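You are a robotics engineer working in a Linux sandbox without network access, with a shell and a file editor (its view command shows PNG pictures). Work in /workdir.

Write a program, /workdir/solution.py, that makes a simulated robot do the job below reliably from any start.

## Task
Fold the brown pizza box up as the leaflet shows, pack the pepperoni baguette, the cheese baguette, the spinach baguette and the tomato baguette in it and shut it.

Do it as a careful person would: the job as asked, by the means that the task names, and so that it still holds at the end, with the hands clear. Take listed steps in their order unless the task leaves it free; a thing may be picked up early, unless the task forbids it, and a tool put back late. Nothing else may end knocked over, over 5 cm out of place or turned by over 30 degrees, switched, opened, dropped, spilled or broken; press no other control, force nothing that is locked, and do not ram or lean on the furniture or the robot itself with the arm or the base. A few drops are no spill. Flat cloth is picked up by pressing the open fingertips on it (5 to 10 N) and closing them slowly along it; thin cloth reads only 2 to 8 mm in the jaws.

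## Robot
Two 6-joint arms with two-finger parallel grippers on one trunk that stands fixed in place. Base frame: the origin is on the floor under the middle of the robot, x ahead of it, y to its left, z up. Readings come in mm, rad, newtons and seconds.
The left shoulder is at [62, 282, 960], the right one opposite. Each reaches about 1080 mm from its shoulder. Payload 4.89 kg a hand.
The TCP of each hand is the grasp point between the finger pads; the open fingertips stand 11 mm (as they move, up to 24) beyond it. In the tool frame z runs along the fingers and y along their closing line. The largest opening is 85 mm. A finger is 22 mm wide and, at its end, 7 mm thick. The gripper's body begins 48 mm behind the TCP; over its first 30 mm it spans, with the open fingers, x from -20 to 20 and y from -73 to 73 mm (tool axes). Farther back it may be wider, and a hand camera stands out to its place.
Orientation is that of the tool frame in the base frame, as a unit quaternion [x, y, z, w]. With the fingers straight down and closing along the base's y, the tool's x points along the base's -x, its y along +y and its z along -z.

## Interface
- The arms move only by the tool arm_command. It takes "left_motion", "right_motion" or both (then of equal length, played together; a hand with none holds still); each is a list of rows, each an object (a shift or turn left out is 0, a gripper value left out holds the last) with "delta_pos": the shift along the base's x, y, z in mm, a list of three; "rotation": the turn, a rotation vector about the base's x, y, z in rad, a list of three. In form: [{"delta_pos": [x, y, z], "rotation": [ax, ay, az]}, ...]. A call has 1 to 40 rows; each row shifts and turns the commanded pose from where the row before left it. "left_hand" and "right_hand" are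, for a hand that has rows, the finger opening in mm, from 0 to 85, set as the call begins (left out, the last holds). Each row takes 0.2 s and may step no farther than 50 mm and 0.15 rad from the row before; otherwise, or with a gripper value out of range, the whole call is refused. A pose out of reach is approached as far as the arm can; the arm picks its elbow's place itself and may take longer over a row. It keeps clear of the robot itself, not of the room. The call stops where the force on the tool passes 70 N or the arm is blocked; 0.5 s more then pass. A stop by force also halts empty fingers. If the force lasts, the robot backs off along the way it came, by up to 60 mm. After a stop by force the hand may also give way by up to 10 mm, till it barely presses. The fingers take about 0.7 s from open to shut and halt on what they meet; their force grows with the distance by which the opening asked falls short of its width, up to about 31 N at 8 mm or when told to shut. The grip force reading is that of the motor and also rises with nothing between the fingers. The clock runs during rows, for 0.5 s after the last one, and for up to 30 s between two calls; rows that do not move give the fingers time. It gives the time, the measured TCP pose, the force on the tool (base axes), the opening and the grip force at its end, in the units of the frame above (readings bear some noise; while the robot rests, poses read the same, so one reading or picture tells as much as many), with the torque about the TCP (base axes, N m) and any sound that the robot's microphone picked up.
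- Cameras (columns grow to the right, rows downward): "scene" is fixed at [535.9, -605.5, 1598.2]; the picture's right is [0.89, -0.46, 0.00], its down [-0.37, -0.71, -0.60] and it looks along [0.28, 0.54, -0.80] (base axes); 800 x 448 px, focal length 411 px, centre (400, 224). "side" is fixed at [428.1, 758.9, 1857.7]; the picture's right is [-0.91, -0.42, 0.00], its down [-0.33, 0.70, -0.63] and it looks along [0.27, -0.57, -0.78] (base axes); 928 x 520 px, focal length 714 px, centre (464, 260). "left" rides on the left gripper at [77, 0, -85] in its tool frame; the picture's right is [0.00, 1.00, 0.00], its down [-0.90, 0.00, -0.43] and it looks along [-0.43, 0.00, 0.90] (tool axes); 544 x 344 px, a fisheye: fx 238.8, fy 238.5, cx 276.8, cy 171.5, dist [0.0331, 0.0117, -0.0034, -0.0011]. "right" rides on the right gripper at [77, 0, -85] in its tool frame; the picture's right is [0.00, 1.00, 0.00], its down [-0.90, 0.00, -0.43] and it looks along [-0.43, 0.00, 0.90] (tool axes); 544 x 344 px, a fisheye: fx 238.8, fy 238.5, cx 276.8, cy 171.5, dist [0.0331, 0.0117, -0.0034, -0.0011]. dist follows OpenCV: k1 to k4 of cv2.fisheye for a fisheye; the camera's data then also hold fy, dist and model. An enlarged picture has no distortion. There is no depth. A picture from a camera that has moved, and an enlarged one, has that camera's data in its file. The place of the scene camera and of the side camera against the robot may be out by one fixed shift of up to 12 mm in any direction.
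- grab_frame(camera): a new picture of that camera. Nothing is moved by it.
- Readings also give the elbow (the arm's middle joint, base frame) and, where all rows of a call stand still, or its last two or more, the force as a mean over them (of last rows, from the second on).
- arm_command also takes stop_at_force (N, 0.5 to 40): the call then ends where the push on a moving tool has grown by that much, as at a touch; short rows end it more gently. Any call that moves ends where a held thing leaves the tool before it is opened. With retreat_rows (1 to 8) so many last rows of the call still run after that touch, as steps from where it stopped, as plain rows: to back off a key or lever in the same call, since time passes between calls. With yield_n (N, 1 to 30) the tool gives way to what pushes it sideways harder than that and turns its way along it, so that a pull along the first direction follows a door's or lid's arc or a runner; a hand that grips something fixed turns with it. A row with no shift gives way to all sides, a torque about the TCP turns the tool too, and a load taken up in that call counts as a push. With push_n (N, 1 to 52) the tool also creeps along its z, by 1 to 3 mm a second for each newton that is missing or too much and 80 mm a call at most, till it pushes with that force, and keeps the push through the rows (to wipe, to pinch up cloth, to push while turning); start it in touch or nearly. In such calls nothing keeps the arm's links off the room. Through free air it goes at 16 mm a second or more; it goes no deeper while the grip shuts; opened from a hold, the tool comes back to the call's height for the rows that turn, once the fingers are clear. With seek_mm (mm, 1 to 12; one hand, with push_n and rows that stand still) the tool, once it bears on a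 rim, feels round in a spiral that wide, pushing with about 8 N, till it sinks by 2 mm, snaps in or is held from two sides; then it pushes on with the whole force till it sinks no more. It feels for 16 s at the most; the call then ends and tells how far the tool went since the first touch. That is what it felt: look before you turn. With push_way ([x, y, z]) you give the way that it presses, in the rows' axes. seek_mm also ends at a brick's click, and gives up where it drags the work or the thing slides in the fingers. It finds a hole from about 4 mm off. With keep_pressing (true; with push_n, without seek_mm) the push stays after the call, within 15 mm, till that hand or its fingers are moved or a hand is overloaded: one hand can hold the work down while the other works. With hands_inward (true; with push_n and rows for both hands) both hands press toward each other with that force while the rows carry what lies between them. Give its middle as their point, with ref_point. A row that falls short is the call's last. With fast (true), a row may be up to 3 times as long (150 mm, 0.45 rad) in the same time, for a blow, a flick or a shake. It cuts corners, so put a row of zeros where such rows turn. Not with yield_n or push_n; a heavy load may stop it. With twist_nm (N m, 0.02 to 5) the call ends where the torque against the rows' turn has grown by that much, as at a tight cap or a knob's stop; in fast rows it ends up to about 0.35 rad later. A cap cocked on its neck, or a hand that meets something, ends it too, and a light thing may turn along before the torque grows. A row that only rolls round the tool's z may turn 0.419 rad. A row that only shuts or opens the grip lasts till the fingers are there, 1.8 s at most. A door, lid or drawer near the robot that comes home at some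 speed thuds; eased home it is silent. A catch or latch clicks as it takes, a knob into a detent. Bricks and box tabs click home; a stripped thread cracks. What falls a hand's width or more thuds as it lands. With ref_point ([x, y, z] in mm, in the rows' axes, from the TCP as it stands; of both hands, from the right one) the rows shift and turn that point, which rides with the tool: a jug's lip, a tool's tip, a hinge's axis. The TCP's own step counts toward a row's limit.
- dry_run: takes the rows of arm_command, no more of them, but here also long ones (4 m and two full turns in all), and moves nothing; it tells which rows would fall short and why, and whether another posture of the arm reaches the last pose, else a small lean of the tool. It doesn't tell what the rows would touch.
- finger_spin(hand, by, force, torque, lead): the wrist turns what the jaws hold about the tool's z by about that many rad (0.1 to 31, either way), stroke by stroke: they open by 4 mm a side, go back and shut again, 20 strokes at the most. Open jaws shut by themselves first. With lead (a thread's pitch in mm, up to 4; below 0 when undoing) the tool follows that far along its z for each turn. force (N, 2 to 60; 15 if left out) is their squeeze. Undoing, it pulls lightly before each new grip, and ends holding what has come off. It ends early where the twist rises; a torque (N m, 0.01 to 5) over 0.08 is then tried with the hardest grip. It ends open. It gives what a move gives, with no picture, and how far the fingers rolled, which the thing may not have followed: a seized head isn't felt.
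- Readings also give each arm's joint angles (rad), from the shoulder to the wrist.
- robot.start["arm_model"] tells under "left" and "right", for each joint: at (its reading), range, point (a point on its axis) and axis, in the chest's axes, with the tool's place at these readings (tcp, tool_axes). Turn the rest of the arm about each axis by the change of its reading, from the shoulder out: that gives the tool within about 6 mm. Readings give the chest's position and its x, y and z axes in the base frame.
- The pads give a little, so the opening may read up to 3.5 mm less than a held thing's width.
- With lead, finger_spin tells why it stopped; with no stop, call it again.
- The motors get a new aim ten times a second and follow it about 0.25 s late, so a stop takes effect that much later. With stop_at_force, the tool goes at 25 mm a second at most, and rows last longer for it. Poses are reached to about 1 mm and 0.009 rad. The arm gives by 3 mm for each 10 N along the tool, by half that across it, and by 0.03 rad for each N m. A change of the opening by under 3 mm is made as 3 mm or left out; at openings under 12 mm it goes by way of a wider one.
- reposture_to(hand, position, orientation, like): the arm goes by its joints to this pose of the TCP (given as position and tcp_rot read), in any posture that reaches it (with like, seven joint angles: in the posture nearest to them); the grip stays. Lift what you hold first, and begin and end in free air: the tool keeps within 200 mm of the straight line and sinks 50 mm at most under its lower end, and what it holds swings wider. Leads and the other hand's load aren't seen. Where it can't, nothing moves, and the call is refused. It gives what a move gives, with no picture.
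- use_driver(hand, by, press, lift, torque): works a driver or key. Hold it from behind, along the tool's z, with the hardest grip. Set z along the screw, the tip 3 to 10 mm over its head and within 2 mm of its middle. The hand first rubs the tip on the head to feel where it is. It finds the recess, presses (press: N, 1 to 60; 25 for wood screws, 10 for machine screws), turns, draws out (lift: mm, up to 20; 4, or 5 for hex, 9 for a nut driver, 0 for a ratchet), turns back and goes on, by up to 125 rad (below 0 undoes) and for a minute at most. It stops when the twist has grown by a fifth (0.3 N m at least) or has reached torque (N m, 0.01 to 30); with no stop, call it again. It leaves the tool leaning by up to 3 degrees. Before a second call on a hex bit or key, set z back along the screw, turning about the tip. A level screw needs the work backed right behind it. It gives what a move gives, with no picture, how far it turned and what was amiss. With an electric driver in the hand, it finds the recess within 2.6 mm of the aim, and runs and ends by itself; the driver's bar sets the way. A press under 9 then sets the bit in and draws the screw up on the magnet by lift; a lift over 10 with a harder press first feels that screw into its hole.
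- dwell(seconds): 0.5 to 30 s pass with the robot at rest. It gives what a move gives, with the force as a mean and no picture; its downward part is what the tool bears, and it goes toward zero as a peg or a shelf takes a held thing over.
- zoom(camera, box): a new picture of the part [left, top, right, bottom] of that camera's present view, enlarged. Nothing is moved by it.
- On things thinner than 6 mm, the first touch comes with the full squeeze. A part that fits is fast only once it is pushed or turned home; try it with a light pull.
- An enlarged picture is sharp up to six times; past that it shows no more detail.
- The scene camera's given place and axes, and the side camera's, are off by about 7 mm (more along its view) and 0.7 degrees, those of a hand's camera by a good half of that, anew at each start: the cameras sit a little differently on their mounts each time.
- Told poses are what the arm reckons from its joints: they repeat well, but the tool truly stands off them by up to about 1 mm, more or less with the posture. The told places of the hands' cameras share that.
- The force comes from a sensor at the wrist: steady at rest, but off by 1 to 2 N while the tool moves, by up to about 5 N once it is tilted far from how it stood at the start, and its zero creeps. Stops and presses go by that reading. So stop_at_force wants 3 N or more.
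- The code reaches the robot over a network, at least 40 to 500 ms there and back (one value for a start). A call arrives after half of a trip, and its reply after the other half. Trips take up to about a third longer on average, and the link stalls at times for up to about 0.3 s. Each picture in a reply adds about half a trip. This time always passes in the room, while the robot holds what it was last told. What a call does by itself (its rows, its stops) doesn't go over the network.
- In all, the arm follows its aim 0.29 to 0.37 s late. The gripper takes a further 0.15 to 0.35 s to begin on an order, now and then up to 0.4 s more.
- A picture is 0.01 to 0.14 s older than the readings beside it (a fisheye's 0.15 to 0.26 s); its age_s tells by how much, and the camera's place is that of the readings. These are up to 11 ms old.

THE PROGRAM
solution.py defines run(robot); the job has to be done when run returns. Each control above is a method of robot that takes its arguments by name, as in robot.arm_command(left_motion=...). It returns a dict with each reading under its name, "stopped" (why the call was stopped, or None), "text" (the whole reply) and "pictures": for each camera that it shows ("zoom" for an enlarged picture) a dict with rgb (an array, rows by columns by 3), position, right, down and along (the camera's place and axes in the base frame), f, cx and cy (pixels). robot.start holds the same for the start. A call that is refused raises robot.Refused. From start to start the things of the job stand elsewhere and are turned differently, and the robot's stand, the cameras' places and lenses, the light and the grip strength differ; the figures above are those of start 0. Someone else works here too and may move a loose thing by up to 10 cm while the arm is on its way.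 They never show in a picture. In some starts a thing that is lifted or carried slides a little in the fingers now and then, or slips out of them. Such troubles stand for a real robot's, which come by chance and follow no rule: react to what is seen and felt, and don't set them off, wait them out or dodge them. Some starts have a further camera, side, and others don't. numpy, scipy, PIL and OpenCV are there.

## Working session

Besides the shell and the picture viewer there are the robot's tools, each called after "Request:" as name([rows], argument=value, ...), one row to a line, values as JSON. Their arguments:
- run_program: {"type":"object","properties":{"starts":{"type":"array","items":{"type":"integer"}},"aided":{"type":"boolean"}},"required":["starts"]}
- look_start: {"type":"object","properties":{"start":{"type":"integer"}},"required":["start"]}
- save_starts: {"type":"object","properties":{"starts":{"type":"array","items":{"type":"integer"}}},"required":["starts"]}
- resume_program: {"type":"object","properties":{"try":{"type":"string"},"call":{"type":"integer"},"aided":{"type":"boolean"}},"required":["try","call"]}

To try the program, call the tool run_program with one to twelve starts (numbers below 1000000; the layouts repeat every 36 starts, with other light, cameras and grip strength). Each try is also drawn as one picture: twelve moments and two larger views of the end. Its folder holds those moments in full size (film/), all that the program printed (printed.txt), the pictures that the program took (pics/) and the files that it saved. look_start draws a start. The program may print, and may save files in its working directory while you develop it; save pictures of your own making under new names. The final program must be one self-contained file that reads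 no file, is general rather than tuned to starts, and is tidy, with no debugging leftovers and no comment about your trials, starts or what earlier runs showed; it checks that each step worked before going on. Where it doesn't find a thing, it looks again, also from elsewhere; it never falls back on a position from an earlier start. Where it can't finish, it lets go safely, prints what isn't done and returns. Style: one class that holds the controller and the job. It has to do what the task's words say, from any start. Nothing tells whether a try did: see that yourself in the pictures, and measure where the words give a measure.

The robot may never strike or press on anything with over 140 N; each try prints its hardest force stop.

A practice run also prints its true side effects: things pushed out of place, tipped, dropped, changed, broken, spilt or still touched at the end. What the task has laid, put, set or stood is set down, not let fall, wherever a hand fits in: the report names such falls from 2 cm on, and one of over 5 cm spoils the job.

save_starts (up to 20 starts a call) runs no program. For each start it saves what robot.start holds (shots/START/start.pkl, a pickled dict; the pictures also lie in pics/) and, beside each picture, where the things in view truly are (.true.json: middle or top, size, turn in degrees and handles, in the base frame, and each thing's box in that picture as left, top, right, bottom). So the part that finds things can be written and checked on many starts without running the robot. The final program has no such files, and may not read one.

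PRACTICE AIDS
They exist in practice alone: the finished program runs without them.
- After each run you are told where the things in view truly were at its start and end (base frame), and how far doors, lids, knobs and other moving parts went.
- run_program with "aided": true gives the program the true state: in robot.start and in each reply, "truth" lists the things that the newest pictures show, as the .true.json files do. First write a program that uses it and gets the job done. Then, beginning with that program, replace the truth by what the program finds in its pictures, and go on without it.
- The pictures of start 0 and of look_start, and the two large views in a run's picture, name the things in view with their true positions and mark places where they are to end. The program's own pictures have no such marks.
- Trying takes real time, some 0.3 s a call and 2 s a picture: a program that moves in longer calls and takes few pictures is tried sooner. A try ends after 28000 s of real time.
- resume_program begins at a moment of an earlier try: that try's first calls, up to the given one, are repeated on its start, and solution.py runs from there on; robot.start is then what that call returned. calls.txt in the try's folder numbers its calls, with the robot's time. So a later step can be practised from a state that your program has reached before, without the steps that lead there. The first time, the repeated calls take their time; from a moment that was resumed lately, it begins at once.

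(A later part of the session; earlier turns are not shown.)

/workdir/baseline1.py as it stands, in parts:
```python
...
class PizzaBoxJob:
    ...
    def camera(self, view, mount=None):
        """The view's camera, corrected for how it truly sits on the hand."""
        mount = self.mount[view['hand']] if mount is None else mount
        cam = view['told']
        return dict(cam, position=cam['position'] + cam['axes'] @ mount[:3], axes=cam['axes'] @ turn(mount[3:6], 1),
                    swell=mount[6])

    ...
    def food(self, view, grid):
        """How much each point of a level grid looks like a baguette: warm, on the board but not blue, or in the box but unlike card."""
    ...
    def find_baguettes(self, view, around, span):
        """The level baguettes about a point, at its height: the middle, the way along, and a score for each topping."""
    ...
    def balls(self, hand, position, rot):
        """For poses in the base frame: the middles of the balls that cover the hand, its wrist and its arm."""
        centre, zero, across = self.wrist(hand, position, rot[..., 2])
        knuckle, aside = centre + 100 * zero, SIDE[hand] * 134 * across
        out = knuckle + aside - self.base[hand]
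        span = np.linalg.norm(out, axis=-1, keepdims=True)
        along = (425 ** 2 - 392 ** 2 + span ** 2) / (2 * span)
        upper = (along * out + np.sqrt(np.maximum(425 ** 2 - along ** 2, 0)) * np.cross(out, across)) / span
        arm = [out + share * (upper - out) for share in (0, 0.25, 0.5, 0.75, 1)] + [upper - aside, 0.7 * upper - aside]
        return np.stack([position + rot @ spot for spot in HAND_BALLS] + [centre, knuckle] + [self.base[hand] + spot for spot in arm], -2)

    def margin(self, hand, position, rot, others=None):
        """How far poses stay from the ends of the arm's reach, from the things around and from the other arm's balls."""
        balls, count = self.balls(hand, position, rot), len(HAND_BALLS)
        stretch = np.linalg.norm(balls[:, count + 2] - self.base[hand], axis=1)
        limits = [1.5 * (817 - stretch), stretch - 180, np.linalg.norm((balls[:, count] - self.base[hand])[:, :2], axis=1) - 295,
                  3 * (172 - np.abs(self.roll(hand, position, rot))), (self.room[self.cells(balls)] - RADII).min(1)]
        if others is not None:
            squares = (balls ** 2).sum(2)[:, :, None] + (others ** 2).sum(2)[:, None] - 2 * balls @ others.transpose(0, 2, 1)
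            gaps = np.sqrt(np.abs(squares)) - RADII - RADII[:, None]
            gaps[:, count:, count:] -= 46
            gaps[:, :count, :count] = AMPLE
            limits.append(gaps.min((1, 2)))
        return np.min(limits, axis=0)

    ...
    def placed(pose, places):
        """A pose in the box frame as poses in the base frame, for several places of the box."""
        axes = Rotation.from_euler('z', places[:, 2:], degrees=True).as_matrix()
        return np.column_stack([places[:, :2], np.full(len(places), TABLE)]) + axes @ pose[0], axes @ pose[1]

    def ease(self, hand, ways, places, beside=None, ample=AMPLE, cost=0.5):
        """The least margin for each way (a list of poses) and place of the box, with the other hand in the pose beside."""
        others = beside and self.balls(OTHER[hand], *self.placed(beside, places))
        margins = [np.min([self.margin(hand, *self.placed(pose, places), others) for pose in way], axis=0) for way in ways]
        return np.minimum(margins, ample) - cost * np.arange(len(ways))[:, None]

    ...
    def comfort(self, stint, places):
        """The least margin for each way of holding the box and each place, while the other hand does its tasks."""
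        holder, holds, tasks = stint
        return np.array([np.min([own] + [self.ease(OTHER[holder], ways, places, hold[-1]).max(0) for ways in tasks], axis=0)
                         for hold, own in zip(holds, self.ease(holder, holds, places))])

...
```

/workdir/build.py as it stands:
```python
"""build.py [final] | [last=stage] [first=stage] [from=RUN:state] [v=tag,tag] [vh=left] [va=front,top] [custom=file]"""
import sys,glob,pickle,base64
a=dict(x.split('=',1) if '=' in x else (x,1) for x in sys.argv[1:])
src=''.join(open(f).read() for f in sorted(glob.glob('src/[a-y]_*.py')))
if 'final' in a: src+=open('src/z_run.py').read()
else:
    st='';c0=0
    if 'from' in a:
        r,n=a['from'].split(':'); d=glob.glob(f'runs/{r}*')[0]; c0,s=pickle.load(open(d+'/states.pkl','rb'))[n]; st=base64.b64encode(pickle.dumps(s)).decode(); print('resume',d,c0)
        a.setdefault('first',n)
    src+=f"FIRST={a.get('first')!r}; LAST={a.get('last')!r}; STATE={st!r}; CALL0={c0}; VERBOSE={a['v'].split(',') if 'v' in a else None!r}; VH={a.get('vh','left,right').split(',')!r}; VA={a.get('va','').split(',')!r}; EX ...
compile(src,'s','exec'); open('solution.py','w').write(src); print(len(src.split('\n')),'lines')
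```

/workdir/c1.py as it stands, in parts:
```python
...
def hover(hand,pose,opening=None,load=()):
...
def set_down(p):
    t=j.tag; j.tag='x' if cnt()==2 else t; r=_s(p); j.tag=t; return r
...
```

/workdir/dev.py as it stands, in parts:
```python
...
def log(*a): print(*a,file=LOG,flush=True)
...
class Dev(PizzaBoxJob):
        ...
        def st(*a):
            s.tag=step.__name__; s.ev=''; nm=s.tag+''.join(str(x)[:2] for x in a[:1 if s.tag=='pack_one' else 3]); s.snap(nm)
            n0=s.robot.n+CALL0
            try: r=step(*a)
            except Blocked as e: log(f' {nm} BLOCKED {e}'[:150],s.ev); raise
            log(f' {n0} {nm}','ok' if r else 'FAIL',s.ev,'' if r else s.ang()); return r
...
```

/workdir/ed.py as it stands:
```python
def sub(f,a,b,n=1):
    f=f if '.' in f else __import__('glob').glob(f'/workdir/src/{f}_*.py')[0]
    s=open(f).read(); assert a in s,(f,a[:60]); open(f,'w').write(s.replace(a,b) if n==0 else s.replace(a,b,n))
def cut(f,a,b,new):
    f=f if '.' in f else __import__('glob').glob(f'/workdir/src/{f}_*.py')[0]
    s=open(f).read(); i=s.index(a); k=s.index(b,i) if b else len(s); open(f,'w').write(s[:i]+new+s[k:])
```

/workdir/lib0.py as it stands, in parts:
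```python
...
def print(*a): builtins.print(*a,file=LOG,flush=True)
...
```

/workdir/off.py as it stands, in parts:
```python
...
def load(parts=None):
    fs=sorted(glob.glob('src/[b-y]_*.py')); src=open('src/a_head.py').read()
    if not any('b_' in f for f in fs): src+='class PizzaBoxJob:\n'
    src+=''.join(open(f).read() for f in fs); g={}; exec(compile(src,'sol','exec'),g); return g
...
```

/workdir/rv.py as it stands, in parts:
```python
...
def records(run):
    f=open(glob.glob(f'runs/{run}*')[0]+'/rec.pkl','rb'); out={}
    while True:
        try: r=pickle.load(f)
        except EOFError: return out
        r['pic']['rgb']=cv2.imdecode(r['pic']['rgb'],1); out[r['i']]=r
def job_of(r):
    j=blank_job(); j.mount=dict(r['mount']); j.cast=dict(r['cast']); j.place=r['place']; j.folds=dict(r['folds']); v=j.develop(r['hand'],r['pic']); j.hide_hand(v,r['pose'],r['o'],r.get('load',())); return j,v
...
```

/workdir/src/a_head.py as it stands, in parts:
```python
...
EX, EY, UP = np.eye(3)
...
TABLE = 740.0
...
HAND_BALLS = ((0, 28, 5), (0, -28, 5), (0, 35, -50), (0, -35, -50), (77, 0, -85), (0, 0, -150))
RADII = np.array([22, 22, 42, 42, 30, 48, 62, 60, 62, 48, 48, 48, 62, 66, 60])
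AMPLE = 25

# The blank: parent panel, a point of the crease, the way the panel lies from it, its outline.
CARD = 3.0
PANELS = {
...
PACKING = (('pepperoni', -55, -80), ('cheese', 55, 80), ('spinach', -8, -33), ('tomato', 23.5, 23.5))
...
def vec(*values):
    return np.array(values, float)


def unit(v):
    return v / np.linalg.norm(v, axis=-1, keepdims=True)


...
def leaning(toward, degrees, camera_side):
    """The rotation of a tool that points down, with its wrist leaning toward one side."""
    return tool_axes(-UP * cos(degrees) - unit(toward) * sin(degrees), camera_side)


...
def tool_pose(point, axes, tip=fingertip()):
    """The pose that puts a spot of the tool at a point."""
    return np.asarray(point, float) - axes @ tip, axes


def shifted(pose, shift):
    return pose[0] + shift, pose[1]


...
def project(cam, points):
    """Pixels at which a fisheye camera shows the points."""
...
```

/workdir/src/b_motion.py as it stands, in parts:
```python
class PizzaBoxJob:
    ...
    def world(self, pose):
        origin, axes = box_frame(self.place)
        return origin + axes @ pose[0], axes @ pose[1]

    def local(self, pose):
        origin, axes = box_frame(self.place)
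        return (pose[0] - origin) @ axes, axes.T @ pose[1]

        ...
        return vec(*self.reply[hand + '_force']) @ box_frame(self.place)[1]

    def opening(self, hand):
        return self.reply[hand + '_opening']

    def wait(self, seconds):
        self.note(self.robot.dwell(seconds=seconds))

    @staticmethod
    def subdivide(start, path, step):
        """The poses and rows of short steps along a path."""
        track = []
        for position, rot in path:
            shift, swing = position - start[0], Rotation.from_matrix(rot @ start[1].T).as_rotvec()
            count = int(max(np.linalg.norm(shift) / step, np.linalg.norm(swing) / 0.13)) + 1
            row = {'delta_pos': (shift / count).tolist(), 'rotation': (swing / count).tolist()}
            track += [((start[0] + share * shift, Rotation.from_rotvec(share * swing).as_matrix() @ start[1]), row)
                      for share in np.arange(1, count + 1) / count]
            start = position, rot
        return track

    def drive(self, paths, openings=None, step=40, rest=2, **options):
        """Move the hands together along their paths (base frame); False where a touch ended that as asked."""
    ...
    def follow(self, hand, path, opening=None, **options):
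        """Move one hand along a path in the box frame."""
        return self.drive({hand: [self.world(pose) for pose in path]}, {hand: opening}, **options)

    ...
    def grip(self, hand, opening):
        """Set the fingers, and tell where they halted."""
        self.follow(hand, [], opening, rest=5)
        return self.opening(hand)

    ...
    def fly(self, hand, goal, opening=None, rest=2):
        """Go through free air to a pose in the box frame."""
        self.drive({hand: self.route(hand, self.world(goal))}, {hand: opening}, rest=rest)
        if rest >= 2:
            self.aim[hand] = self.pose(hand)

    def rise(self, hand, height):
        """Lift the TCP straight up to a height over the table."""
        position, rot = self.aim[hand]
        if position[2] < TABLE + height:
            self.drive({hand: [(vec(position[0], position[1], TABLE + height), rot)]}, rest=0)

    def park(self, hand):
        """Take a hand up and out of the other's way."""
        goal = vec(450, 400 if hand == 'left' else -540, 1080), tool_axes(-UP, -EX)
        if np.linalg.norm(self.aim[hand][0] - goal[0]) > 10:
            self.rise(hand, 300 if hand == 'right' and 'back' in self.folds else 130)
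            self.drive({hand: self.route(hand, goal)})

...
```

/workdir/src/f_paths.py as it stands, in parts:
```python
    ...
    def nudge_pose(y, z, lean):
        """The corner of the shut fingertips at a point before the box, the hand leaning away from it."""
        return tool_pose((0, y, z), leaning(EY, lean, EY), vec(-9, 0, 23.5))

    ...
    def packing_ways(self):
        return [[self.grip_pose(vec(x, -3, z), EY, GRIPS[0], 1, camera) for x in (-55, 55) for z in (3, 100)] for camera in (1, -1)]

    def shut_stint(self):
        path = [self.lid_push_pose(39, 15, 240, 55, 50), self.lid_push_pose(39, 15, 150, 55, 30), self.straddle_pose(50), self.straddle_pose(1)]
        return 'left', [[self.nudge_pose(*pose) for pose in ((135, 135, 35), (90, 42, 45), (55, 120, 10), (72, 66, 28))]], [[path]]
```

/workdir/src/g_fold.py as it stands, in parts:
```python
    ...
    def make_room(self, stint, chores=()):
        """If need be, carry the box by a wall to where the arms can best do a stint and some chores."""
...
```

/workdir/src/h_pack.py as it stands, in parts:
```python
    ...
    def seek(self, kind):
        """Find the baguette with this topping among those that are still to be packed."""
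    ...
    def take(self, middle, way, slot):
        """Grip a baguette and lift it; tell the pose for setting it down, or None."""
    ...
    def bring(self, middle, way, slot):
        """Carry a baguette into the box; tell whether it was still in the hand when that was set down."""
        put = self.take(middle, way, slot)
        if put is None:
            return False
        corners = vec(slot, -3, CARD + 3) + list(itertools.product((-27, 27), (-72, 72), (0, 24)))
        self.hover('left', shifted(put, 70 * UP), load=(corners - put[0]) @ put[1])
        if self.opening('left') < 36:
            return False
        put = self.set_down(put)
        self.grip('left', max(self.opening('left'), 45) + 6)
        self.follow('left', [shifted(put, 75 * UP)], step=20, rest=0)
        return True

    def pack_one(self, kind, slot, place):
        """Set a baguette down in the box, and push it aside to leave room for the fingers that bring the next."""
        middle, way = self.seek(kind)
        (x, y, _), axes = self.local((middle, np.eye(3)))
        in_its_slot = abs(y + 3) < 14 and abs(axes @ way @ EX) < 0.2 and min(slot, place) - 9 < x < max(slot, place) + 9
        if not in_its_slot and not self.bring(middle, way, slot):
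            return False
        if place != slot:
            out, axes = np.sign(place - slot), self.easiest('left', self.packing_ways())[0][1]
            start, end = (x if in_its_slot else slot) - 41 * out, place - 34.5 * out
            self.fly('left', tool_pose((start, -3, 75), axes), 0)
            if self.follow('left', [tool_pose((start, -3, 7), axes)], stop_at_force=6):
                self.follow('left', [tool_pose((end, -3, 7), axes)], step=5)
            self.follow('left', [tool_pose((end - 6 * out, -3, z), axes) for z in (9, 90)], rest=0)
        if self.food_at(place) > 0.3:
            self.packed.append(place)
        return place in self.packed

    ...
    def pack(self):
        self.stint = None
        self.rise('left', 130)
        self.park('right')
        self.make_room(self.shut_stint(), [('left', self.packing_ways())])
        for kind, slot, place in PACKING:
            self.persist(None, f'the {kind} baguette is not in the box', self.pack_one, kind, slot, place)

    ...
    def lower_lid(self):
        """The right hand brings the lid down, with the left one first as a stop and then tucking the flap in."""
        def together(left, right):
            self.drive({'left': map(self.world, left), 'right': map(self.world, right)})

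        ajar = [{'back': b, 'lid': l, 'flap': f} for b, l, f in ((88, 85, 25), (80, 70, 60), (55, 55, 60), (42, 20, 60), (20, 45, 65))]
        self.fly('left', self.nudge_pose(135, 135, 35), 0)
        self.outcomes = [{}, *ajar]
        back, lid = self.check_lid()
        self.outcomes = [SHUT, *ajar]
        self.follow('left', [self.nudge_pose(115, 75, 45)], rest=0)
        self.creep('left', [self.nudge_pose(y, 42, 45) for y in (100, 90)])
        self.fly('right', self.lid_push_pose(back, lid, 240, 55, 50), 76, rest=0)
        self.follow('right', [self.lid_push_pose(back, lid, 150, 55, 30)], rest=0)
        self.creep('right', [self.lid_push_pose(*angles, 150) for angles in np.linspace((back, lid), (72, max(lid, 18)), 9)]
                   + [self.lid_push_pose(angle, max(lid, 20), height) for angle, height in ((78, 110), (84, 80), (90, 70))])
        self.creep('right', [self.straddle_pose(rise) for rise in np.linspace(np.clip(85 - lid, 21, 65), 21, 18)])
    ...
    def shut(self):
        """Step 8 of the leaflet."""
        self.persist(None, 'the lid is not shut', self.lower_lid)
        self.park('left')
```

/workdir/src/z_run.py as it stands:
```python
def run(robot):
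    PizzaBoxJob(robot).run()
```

View /workdir/runs/084_start11/film.png

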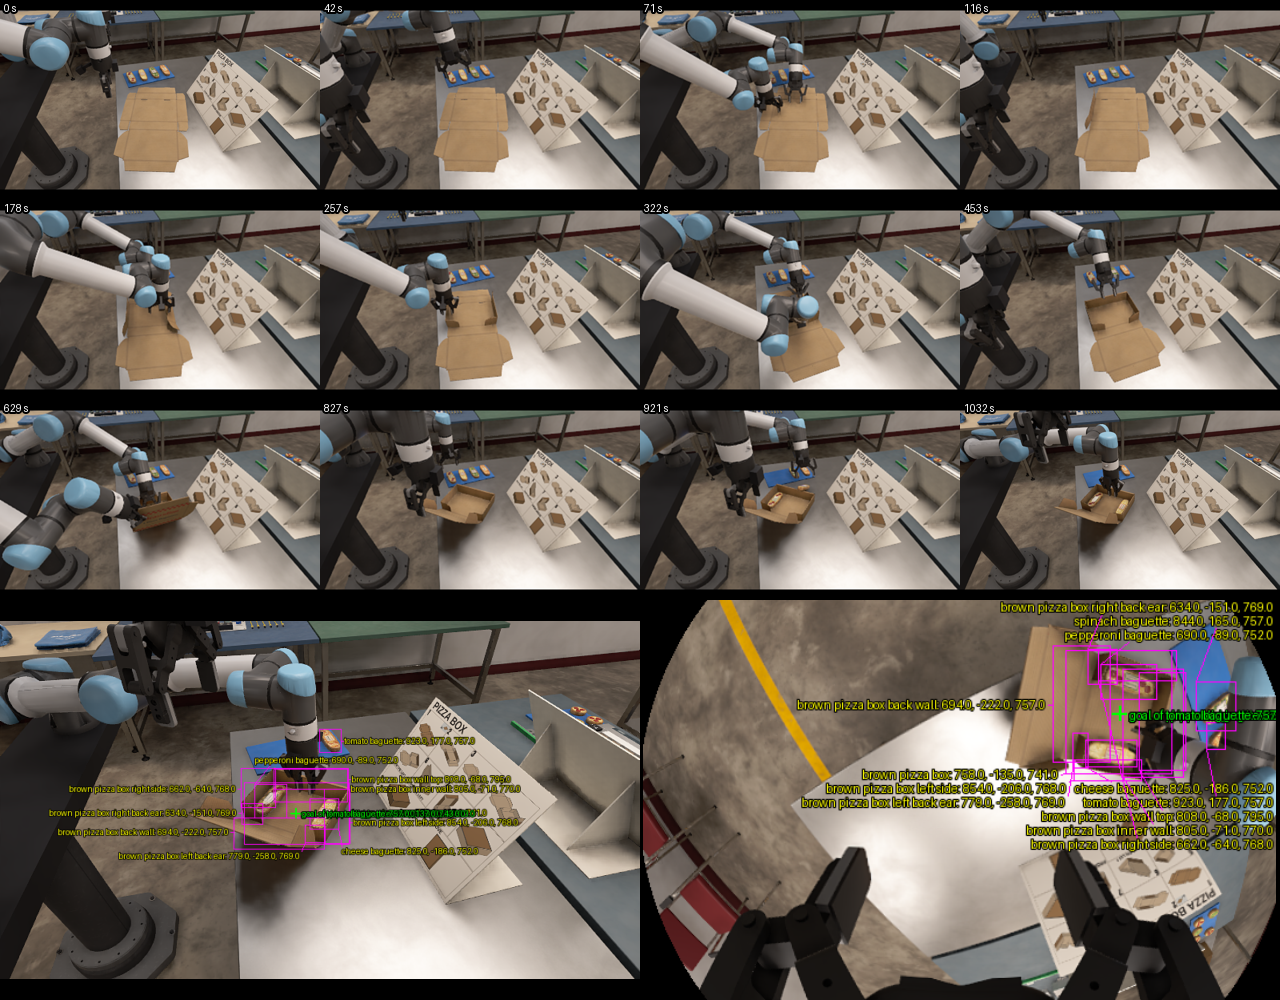

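```bash
cd /workdir && cat ed.py && python - <<'E'
from ed import *
sub('b','''        """Lift the TCP straight up to a height over the table."""
        position, rot = self.aim[hand]
        if position[2] < TABLE + height:
            self.drive({hand: [(vec(position[0], position[1], TABLE + height), rot)]}, rest=0)
''','''        """Lift the TCP to a height over the table, drawing it in only as far as the arm's reach asks."""
        position, rot = self.aim[hand]
        if position[2] < TABLE + height:
            goal = vec(position[0], position[1], TABLE + height)
            out = self.balls(hand, goal, rot)[len(HAND_BALLS) + 2] - self.base[hand]
            self.drive({hand: [(goal - max(np.linalg.norm(out) - REACH + 3, 0) * unit(out * (1, 1, 0)), rot)]}, rest=0)
''')
sub('e','1.5 * (817 - stretch)','1.5 * (REACH - stretch)')
sub('e','''(425 ** 2 - 392 ** 2 + span ** 2)''','''(UPPER_ARM ** 2 - FOREARM ** 2 + span ** 2)''')
sub('e','''np.maximum(425 ** 2 - along ** 2, 0)''','''np.maximum(UPPER_ARM ** 2 - along ** 2, 0)''')
sub('a','''AMPLE = 25
''','''AMPLE = 25
UPPER_ARM, FOREARM = 425, 392
REACH = UPPER_ARM + FOREARM
''')
sub('f','''    @staticmethod
    def carry_ways(hand):
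        """The right hand's fingers astride the near side, or the left hand's astride the front wall."""
        x, y, along = (0, 83, -EX) if hand == 'left' else (-120, -10, -EY)
        return [[tool_pose((x, y, height), leaning(along, lean, along)) for height in (130, 22 + lean / 5)] for lean in (0, 12, 24)]
''','''    def carry_ways(self, hand):
        """The right hand's fingers astride the near side, or the left hand's astride the front wall, clear of any food."""
        x, y, along = (0, 83, -EX) if hand == 'left' else (-120, -10, -EY)
        low = 33 if self.packed else 22
        return [[tool_pose((x, y, height), leaning(along, lean, along)) for height in (130, low + lean / 5)] for lean in (0, 12, 24)]
''')
sub('h','''        """Carry a baguette into the box; tell whether it was still in the hand when that was set down."""
        put = self.take(middle, way, slot)
        if put is None:
            return False
        corners = vec(slot, -3, CARD + 3) + list(itertools.product((-27, 27), (-72, 72), (0, 24)))
        self.hover('left', shifted(put, 70 * UP), load=(corners - put[0]) @ put[1])
        if self.opening('left') < 36:
            return False
        put = self.set_down(put)
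        self.grip('left', max(self.opening('left'), 45) + 6)
        self.follow('left', [shifted(put, 75 * UP)], step=20, rest=0)
        return True
''','''        """Carry a baguette into the box, or back again if the box is out of reach or sight; tell whether it got there."""
        put = self.take(middle, way, slot)
        if put is None:
            return False
        source, arrived = self.aim['left'], True
        corners = vec(slot, -3, CARD + 3) + list(itertools.product((-27, 27), (-72, 72), (0, 24)))
        try:
            self.hover('left', shifted(put, 70 * UP), load=(corners - put[0]) @ put[1])
        except Unfinished:
            self.fly('left', self.local(source))
            put, arrived = shifted(self.local(source), -68 * UP), False
        if self.opening('left') < 36:
            return False
        put = self.set_down(put)
        self.grip('left', max(self.opening('left'), 45) + 6)
        self.follow('left', [shifted(put, 75 * UP)], step=20, rest=0)
        return arrived

    def keep_in_reach(self, chores, least=3):
        """Shift the box unless it stands with so much margin for the left hand's chores and for shutting it."""
        stint, here = self.shut_stint(), self.place[None]
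        if min([self.comfort(stint, here).max()] + [self.ease('left', ways, here).max() for ways in chores]) < least:
            self.make_room(stint, [('left', ways) for ways in chores])
''')
sub('h','''        middle, way = self.seek(kind)
        (x, y, _)''','''        self.keep_in_reach([self.packing_ways()])
        middle, way = self.seek(kind)
        (x, y, _)''')
sub('h','''        self.make_room(self.shut_stint(), [('left', self.packing_ways())])
''','''        self.keep_in_reach([self.packing_ways()], AMPLE)
''')
sub('h','''        self.fly('left', self.nudge_pose(135, 135, 35), 0)
        self.outcomes = [{}, *ajar]
''','''        self.keep_in_reach([])
        self.fly('left', self.nudge_pose(135, 135, 35), 0)
        self.outcomes = [{}, *ajar]
''')
E
grep -h "plan" runs/07[3-6]*/log.txt | grep "\[[0-9-]*\] [0-9.]*s" | cut -c1-120 | head -40
```

```text
def sub(f,a,b,n=1):
    f=f if '.' in f else __import__('glob').glob(f'/workdir/src/{f}_*.py')[0]
    s=open(f).read(); assert a in s,(f,a[:60]); open(f,'w').write(s.replace(a,b) if n==0 else s.replace(a,b,n))
def cut(f,a,b,new):
    f=f if '.' in f else __import__('glob').glob(f'/workdir/src/{f}_*.py')[0]
    s=open(f).read(); i=s.index(a); k=s.index(b,i) if b else len(s); open(f,'w').write(s[:i]+new+s[k:])
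  plan [ 702.1 -186.7   20.8]->[ 652.1 -186.7   20.8] v=122 m=25 [] 1.3s
  plan [ 655.6 -191.2   21.1]->[ 680.6 -191.2  -20.9] v=151 m=25 [] 0.9s
  plan [ 679.6 -193.1  -21.6]->[ 679.6 -193.1  -21.6] v=150 m=20 [] 0.5s
  plan [ 679.3 -194.6  -21.6]->[ 679.3 -144.6  -21.6] v=150 m=25 [25] 0.5s
  plan [ 790.8 -149.6    8.3]->[ 715.8 -149.6    8.3] v=179 m=25 [] 4.8s
  plan [ 719.6 -150.9    9. ]->[ 719.6 -150.9  -26. ] v=182 m=25 [] 0.6s
  plan [ 717.1 -152.7  -27.5]->[ 717.1 -152.7  -27.5] v=180 m=20 [] 0.8s
  plan [ 717.5 -152.8  -27.5]->[ 692.5 -127.8  -27.5] v=155 m=25 [25] 1.0s
  plan [ 785.7 -180.8  -13.9]->[ 760.7 -205.8   -6.9] v=182 m=25 [] 2.7s
  plan [ 758.6 -205.5   -6.8]->[ 758.6 -205.5    7.2] v=180 m=24 [] 1.1s
  plan [ 757.1 -204.5    7.4]->[ 757.1 -204.5    7.4] v=179 m=24 [] 0.5s
  plan [ 761.2 -208.6    7.7]->[ 761.2 -208.6  -27.3] v=183 m=24 [] 0.6s
  plan [ 761.5 -209.5  -27.4]->[ 761.5 -209.5  -27.4] v=183 m=24 [] 0.6s
  plan [ 760.3 -210.7  -28.7]->[ 760.3 -210.7  -28.7] v=182 m=15 [] 0.6s
  plan [ 761.4 -209.3  -28.5]->[736.4 -84.3 -14.5] v=159 m=25 [25] 0.6s
  plan [ 753.4 -100.8  -12.1]->[ 703.4 -100.8  -12.1] v=167 m=25 [] 4.2s
  plan [702.5 -99.7 -12.5]->[702.5 -99.7   1.5] v=166 m=25 [] 0.7s
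  plan [ 704.3 -101.1    1.7]->[ 704.3 -101.1  -19.3] v=168 m=25 [] 1.0s
  plan [ 701.3 -103.6  -20.7]->[ 701.3 -103.6  -20.7] v=165 m=20 [] 0.9s
  plan [ 776.2 -272.5  -15.4]->[ 776.2 -272.5  -15.4] v=251 m=24 [] 1.8s
  plan [ 777.  -272.3  -15.5]->[ 727.  -222.3    5.5] v=202 m=24 [] 1.9s
  plan [ 725.5 -223.7    4.9]->[ 725.5 -223.7    4.9] v=201 m=24 [] 1.0s
  plan [ 731.7 -226.2    5.8]->[ 731.7 -226.2  -29.2] v=207 m=24 [] 0.9s
  plan [ 732.  -228.9  -29.7]->[ 732.  -228.9  -29.7] v=207 m=24 [] 0.9s
  plan [ 731.1 -228.7  -30.7]->[ 731.1 -228.7  -30.7] v=206 m=15 [] 0.8s
  plan [ 733.4 -227.8  -30.4]->[ 683.4 -127.8  -30.4] v=158 m=25 [25] 0.8s
  plan [814.9 -93.3  10.1]->[ 739.9 -118.3   10.1] v=157 m=25 [] 4.7s
  plan [ 795.4 -127.9    7.3]->[ 745.4 -127.9    7.3] v=168 m=25 [] 2.2s
  plan [ 743.7 -129.1    7.1]->[ 743.7 -129.1    7.1] v=167 m=24 [] 1.0s
  plan [ 748.4 -131.     7.6]->[ 748.4 -131.   -27.4] v=171 m=25 [] 0.9s
  plan [ 745.3 -131.9  -29.2]->[ 745.3 -131.9  -29.2] v=168 m=20 [] 0.5s
  plan [ 745.2 -131.9  -29.2]->[ 720.2 -106.9  -15.2] v=143 m=25 [24] 0.4s
  plan [ 745.1 -118.6   -2.8]->[ 695.1 -118.6   -9.8] v=160 m=25 [] 1.9s
  plan [ 693.7 -119.2  -10.1]->[ 668.7 -119.2  -10.1] v=134 m=25 [] 0.9s
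  plan [ 670.8 -119.8   -9.9]->[ 670.8 -119.8    4.1] v=136 m=25 [] 0.7s
  plan [ 670.5 -120.4    3.9]->[ 670.5 -120.4  -17.1] v=136 m=25 [] 0.6s
  plan [ 668.1 -121.   -18.7]->[ 668.1 -121.   -18.7] v=133 m=20 [] 0.5s
  plan [ 668.7 -120.5  -18.5]->[ 693.7 -120.5  -18.5] v=159 m=25 [25] 0.6s
```

```bash
cd /workdir && python - <<'E'
from ed import *
cut('h','    def keep_in_reach','    def pack_one','''    def keep_in_reach(self, chores, least=3):
        """Free both hands, and shift the open box unless it has so much margin for the left hand's chores and for shutting."""
        self.stint = None
        self.rise('left', 130)
        self.park('right')
        stint, here = self.shut_stint(), self.place[None]
        margins = [self.comfort(stint, here).max()] + [self.ease('left', ways, here).max() for ways in chores]
        if min(margins) < least and self.folds['back'] + self.folds['lid'] < 90:
            self.make_room(stint, [('left', ways) for ways in chores])

''')
sub('h','''        self.keep_in_reach([self.packing_ways()])
''','''        self.keep_in_reach([self.packing_ways()], 3 if self.packed else AMPLE)
''')
sub('h','''        self.stint = None
        self.rise('left', 130)
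        self.park('right')
        self.keep_in_reach([self.packing_ways()], AMPLE)
''','')
E
cat > c1.py <<'E'
_h=j.hover; done=set(); cnt=lambda:len(j.packed)
def hover(hand,pose,opening=None,load=()):
    k=cnt()
    if len(load) and k not in done:
        done.add(k)
        if k==1:
            old=j.place.copy(); w=j.carry_ways('right')[0]; rest=j.aim['right']
            j.fly('right',w[0],40); j.follow('right',[shifted(w[1],12*UP)]); j.grip('right',0)
            j.drive({'right':zip(*j.placed(shifted(w[1],12.5*UP),np.linspace(old,old+(65,-65,-12),10)))}); j.grip('right',40); j.follow('right',[]); j.rise('right',300); j.park('right')
            log('box secretly moved')
        if k==3:
            j.fly('left',shifted(pose,vec(-14,6,0))); j.grip('left',70)
            j.wait(1); j.grip('left',0); log('dropped',k,[(n[:3],t['centre'],t['yaw'],t['tilt']) for n,t in j.T.items() if n.endswith(PACKING[k][0]+' baguette')])
    return _h(hand,pose,opening,load)
j.hover=hover
_c=j.choose_grip
def choose_grip(m,w,slot):
    t,p,o=_c(m,w,slot)
    if cnt()==2 and 2 not in done: t=shifted(t,15*j.local((m,np.eye(3)))[1]@w); p=shifted(p,vec(0,12,0))
    return t,p,o
j.choose_grip=choose_grip
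_s=j.set_down
def set_down(p):
    t=j.tag; j.tag='x' if cnt()==2 else t; r=_s(p); j.tag=t; return r
j.set_down=set_down
try:
    j.pack(); j.shut()
except Unfinished as e: log(e)
E
ls -d runs/076*; grep -h "pack_one\|plan.*\[25\]" runs/076_start6/log.txt | cut -c1-160; python - <<'E'
import pickle
s=pickle.load(open('/workdir/runs/076_start6/states.pkl','rb'))
print({k:c for k,(c,v) in s.items()})
E
python build.py from=076_start6:pack_onepe v=x vh=left custom=c1.py
```

```text
runs/076_start1
runs/076_start10
runs/076_start11
runs/076_start3
runs/076_start4
runs/076_start5
runs/076_start6
runs/076_start8
 307 pack_onepe ok  lean=0 o=62 m=3 pep e=-1,-1,0 seen=0.81  
 327 pack_onech ok  lean=0 o=62 m=3 che e=1,0,-1 seen=0.87  
 347 pack_onesp ok  lean=0 o=62 m=3 spi e=1,-1,1 seen=0.99  
 367 pack_oneto ok  lean=0 o=62 m=3 tom e=-0,0,0 seen=0.65  
{'survey': 0, 'end': 408, 'calibrate_hands': 12, 'fold_sides': 26, 'fold_side-1': 31, 'fold_side1': 67, 'fold_ears': 82, 'fold_earri1-1': 82, 'fold_earri-1-1': 90, 'fold_earle-11': 106, 'fold_earle11': 114, 'fold_front': 122, 'raise_front': 122, 'lock_front': 137, 'fold_back': 162, 'raise_lid': 170, 'fold_lid': 191, 'fold_wing-1': 199, 'fold_wing1': 243, 'fold_flap': 278, 'pack': 295, 'pack_onepe': 307, 'pack_onech': 327, 'pack_onesp': 347, 'pack_oneto': 367, 'shut': 383, 'lower_lid': 383}
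resume runs/076_start6 307
1559 lines
```

Request:
resume_program(try="076_start6", call=307, aided=true)

```text
start 6: the program ran to its end; ended at 1080 s after 134 calls; force stops 0; side effects: baguette was dropped, not set down; tomato baguette was let fall 7 cm into its place; picture: runs/085_start6/film.png
truly, at the start (base frame, mm): brown pizza box middle [792.0, -128.0, 741.0], turned -173.0 degrees; pepperoni baguette middle [918.0, 368.0, 757.0], turned 135.0 degrees; brown pizza box inside top [793.0, -130.0, 743.0], turned -173.0 degrees; cheese baguette middle [860.0, 313.0, 757.0], turned 130.0 degrees; spinach baguette middle [801.0, 259.0, 757.0], turned 134.0 degrees; tomato baguette middle [743.0, 204.0, 757.0], turned 132.0 degrees; brown pizza box right side middle [648.0, -145.0, 741.0], turned to 0.0 degrees (shut 90.0, open 0.0); brown pizza box right front ear middle [635.0, -34.0, 741.0], turned to -0.0 degrees (shut 90.0, open 0.0); brown pizza box right back ear middle [661.0, -257.0, 741.0], turned to 0.0 degrees (shut 90.0, open 0.0); brown pizza box front wall middle [779.0, -16.0, 741.0], turned to -0.0 degrees (shut 90.0, open 0.0); brown pizza box wall top middle [775.0, 14.0, 741.0], turned to -0.0 degrees (shut 90.0, open 0.0); brown pizza box inner wall middle [772.0, 43.0, 741.0], turned to -0.0 degrees (shut 90.0, open 0.0); brown pizza box right lid wing middle [685.0, -367.0, 741.0], turned to 0.0 degrees (shut 90.0, open 0.0); brown pizza box back wall middle [806.0, -241.0, 741.0], turned to -0.0 degrees (shut 90.0, open 0.0); baguette board middle [830.0, 286.0, 744.0], turned 133.0 degrees
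truly, at the end (base frame, mm): brown pizza box middle [736.0, -76.0, 741.0], turned 153.0 degrees; pepperoni baguette middle [661.0, -39.0, 752.0], turned 63.0 degrees; brown pizza box inside top [735.0, -77.0, 743.0], turned 153.0 degrees; cheese baguette middle [808.0, -115.0, 752.0], turned 63.0 degrees; spinach baguette middle [701.0, -63.0, 752.0], turned 63.0 degrees; tomato baguette middle [752.0, -82.0, 752.0], turned 62.0 degrees; brown pizza box wall top middle [774.0, -2.0, 795.0], turned to 80.5 degrees (shut 90.0, open 0.0); brown pizza box inner wall middle [773.0, -5.0, 770.0], turned to 98.6 degrees (shut 90.0, open 0.0); brown pizza box front wall middle [776.0, 1.0, 768.0], turned to 89.5 degrees (shut 90.0, open 0.0); brown pizza box lid middle [653.0, -238.0, 836.0], turned to 11.7 degrees (shut 90.0, open 0.0); brown pizza box right side middle [630.0, -21.0, 768.0], turned to 89.2 degrees (shut 90.0, open 0.0); brown pizza box left side middle [843.0, -130.0, 768.0], turned to 88.7 degrees (shut 90.0, open 0.0); brown pizza box left front ear middle [855.0, -43.0, 769.0], turned to 89.6 degrees (shut 90.0, open 0.0); brown pizza box right back ear middle [617.0, -111.0, 768.0], turned to 85.1 degrees (shut 90.0, open 0.0); brown pizza box right lid wing middle [558.0, -173.0, 852.0], turned to 90.8 degrees (shut 90.0, open 0.0); brown pizza box left back ear middle [777.0, -194.0, 769.0], turned to 84.5 degrees (shut 90.0, open 0.0)
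truly, parts that move: brown pizza box right side turns from 90 (shut) to 0 (open) degrees: 0 at the start, 0 to 146.6 on the way, 89.2 at the end; brown pizza box right front ear turns from 90 (shut) to 0 (open) degrees: -0 at the start, -27.9 to 136.4 on the way, 89.6 at the end; brown pizza box right back ear turns from 90 (shut) to 0 (open) degrees: 0 at the start, -27.9 to 135.7 on the way, 85.1 at the end; brown pizza box front wall turns from 90 (shut) to 0 (open) degrees: -0 at the start, -0 to 90.5 on the way, 89.5 at the end; brown pizza box wall top turns from 90 (shut) to 0 (open) degrees: -0 at the start, -0 to 98.6 on the way, 80.5 at the end; brown pizza box inner wall turns from 90 (shut) to 0 (open) degrees: -0 at the start, -1.5 to 109.3 on the way, 98.6 at the end; brown pizza box right lid wing turns from 90 (shut) to 0 (open) degrees: 0 at the start, -0.2 to 153 on the way, 90.8 at the end; brown pizza box back wall turns from 90 (shut) to 0 (open) degrees: -0 at the start, -0 to 90.4 on the way, 37.6 at the end
```

```bash
cd /workdir; cut -c1-300 runs/085*/log.txt
```

```text
 307 pack_onepe ok  la=-1,-4 la=-3,-0 lean=0 o=62 m=3 pep e=-1,-1,0 seen=0.84  
 328 pack_onech FAIL  la=2,-1 la=-18,-1 lean=0 o=62 m=3 che e=1,0,-1 seen=-1.00 pep[-81.  -2.  12.] -0 s-=89 s+=89 e-+=90 e++=90 e--=85 e+-=85 front=90 top=81 inner=98 back=40 lid=12 flap=55 w-=91
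box secretly moved
   loc v13 pack_one sh=0.76 mv=101 err=[ 0.7 -1.9 -0.4]
    359 pack_one left  (row 7: joint 3 at its end (1 is at the shoulder); short by 5.0 mm and 0.0 rad) m [1, 25]
 338 pack_onech FAIL  la=2,-1 la=-6,-1 lean=0 o=62 m=3 che e=1,-1,-1 seen=-1.00 pep[-82.  -2.  12.] 0 s-=89 s+=89 e-+=90 e++=90 e--=85 e+-=85 front=90 top=81 inner=98 back=39 lid=12 flap=55 w-=91
  plan [ 783.9 -173.7  -27.2]->[733.9 -73.7 -27.2] v=157 m=25 [25] 0.5s
 363 pack_onech ok  la=0,0 la=-10,0 lean=0 o=62 m=3 che e=-0,0,0 seen=0.87  
  . 101 l [-7.2  9.4 11.4] F[ 1.2  0.3 -0.6] o46.0  
 396 pack_onesp ok  la=0,0 la=-3,-0 lean=0 o=62 m=3 spi e=-1,1,1 seen=0.99  
dropped 3 [('tom', [752.0, -82.0, 752.0], 62.0, 0)]
 417 pack_oneto FAIL  la=0,0 la=-16,1 lean=0 o=62 m=3 tom e=-0,0,0 seen=-1.00 pep[-84.  -1.  12.] 0 che[82. -2. 12.] 0 spi[-37.  -4.  12.] 0 tom[17.  2. 12.] -1 s-=89 s+=89 e-+=90 e++=90 e--=85 e+-=84 front=90 top=80 inner=99 back=38 lid=12 flap=55 w-=91 w+=93
the tomato baguette was not found
end 441 s-=89 s+=89 e-+=90 e++=90 e--=85 e+-=84 front=90 top=80 inner=99 back=38 lid=12 flap=55 w-=91 w+=93 pep[-84.  -1.  12.] 0 che[82. -2. 12.] 0 spi[-37.  -4.  12.] 0 tom[17.  2. 12.] -1
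```

```bash
cd /workdir && cat t17.py; python - <<'E'
import pickle
f=open('/workdir/runs/085_start6/rec.pkl','rb')
try:
    while 1:
        r=pickle.load(f); print(r['i'],r['call']+307,r['tag'],round(r['o']),end=' | ')
except EOFError: pass
E
```

```text
from rv import *
tiles=[]
for a in sys.argv[1:]:
    run,i=a.split(':'); R=records(run); r=R[int(i)]; j,v=job_of(r); st=pickle.load(open(glob.glob(f'runs/{run}*')[0]+'/states.pkl','rb'))['end'][1]; j.edge=st['edge']; j.board=st['board']
    im=r['pic']['rgb'][:,:,::-1].copy(); found=j.find_baguettes(v,j.board.mean(0)+12*UP,330)
    for m,w,s in found:
        p=project(j.camera(v),np.array([m-65*w,m+65*w])).astype(int); cv2.line(im,tuple(p[0]),tuple(p[1]),(0,255,255),1)
        print(a,m[:2].round(),{k[:3]:round(float(x),2) for k,x in s.items()})
    tiles.append(im)
cv2.imwrite('v/a.png',np.hstack(tiles))
1 309 pack_one 85 | 2 311 pack_one 85 | 3 315 pack_one 46 | 4 318 pack_one 46 | 5 327 pack_one 85 | 6 328 pack_one 85 | 7 330 pack_one 85 | 8 332 pack_one 85 | 9 336 pack_one 46 | 10 341 pack_one 85 | 11 343 pack_one 85 | 12 347 pack_one 46 | 13 358 pack_one 46 | 14 367 pack_one 40 | 15 375 pack_one 40 | 16 377 pack_one 85 | 17 379 pack_one 85 | 18 383 pack_one 46 | 19 386 pack_one 46 | 20 395 pack_one 85 | 21 396 pack_one 85 | 22 398 pack_one 85 | 23 400 pack_one 85 | 24 404 pack_one 46 | 25 407 pack_one 46 | 26 416 pack_one 85 | 27 417 pack_one 85 | 28 419 pack_one 85 | 29 421 pack_one 85 | 30 425 pack_one 46 | 31 432 pack_one 0 | 32 435 pack_one 85 | 33 437 pack_one 85 | 34 439 pack_one 85 | 35 441 pack_one 85 | 
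```

```bash
cd /workdir && cat rv.py | head -30; cat > t21.py <<'E'
from rv import *
tiles=[]
for a in sys.argv[1:]:
    run,i=a.split(':'); R=records(run); r=R[int(i)]; j,v=job_of(r); st=pickle.load(open(glob.glob(f'runs/{run}*')[0]+'/states.pkl','rb'))['end'][1]; j.edge=st['edge']; j.board=st['board']
    im=r['pic']['rgb'][:,:,::-1].copy(); im[v['hidden']]=im[v['hidden']]//2+np.uint8([0,0,100])
    c=j.world((vec(0,0,20),np.eye(3)))[0] if r['o']>60 else vec(*r['pose'][0][:2],TABLE+20)
    t=np.arange(-129,130,1.5)[:172]; g=c+t[:,None,None]*EX+t[:,None]*EY
    f=cv2.resize(np.uint8(255*j.food(v,g)),(344,344)); found=j.find_baguettes(v,c,130)
    for m,w,s in found:
        p=project(j.camera(v),np.array([m-65*w,m+65*w])).astype(int); cv2.line(im,tuple(p[0]),tuple(p[1]),(0,255,255),1)
    tiles.append(np.hstack([im,np.dstack([f]*3)]))
cv2.imwrite('v/a.png',np.vstack(tiles))
E
python t21.py 085:9 085:30 085:35
```

```text
"""rv.py run cols width v1 v2 ... : views with believed (red) and true (green) outlines"""
from off import *
import cv2
def records(run):
    f=open(glob.glob(f'runs/{run}*')[0]+'/rec.pkl','rb'); out={}
    while True:
        try: r=pickle.load(f)
        except EOFError: return out
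        r['pic']['rgb']=cv2.imdecode(r['pic']['rgb'],1); out[r['i']]=r
def job_of(r):
    j=blank_job(); j.mount=dict(r['mount']); j.cast=dict(r['cast']); j.place=r['place']; j.folds=dict(r['folds']); v=j.develop(r['hand'],r['pic']); j.hide_hand(v,r['pose'],r['o'],r.get('load',())); return j,v
def draw(im,j,v,place,folds,col):
    cam=j.camera(v); o,B=box_frame(place); _,p,_=j.silhouette(folds,(cam['position']-o)@B)
    for q in project(cam,o+p@B.T): cv2.circle(im,(int(q[0]),int(q[1])),1,col,-1)
if __name__=='__main__':
    R=records(sys.argv[1]); cols,w=int(sys.argv[2]),int(sys.argv[3]); tiles=[]
    for a in sys.argv[4:]:
        r=R[int(a.rstrip('c'))]; j,v=job_of(r); im=r['pic']['rgb'][:,:,::-1].copy()
        if a.endswith('c'): im=cv2.cvtColor((np.nan_to_num(np.clip(v['card'],0,1),nan=0.3)*255).astype(np.uint8),cv2.COLOR_GRAY2BGR)
        cv2.drawContours(im,cv2.findContours(v['hidden'].astype(np.uint8),1,2)[0],-1,(255,255,0),1)
        if r['place'] is not None: draw(im,j,v,r['place'],r['folds'],(0,0,255))
        if r['tp'] is not None: draw(im,j,v,r['tp'],r['tf'],(0,255,0))
        cv2.putText(im,f"v{a} {r['tag']}",(4,18),0,0.6,(0,255,255),2); tiles.append(cv2.resize(im,(w,w*344//544),interpolation=cv2.INTER_AREA))
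    while len(tiles)%cols: tiles.append(tiles[0]*0)
    cv2.imwrite('v/a.png',np.vstack([np.hstack(tiles[i:i+cols]) for i in range(0,len(tiles),cols)]))Traceback (most recent call last):
  File "/workdir/t21.py", line 4, in <module>
    run,i=a.split(':'); R=records(run); r=R[int(i)]; j,v=job_of(r); st=pickle.load(open(glob.glob(f'runs/{run}*')[0]+'/states.pkl','rb'))['end'][1]; j.edge=st['edge']; j.board=st['board']
                                                                       ~~~~~~~~~~~~~~~~~~~~~~~~~~~~~~~~~~~~~~~~~~~~~~~~~~~~~~~~~~~~~~~~~~^^^^^^^
KeyError: 'end'
```

View /workdir/v/a.png

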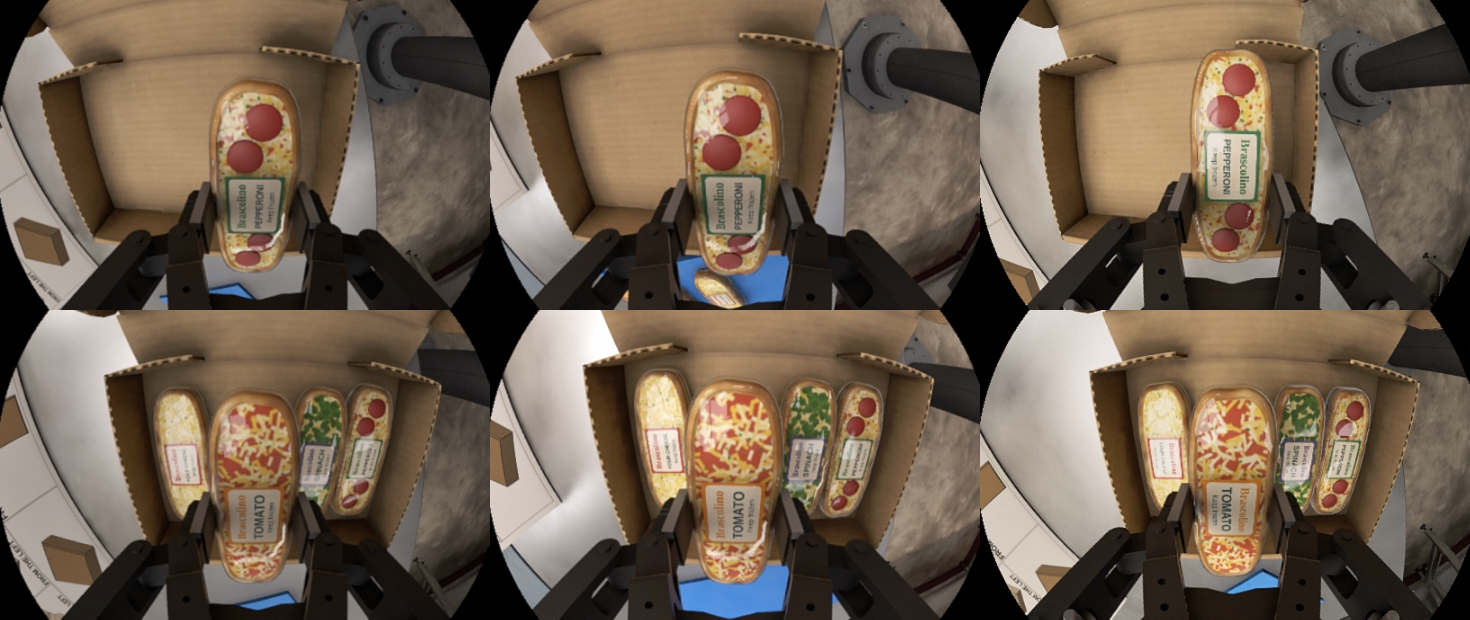

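```bash
cd /workdir && sed -i "s/'rb'))\['end'\]\[1\]/'rb')); st=list(st.values())[-1][1]/" t21.py && python t21.py 085:9 085:30 085:35
```

```text
(no output)
```

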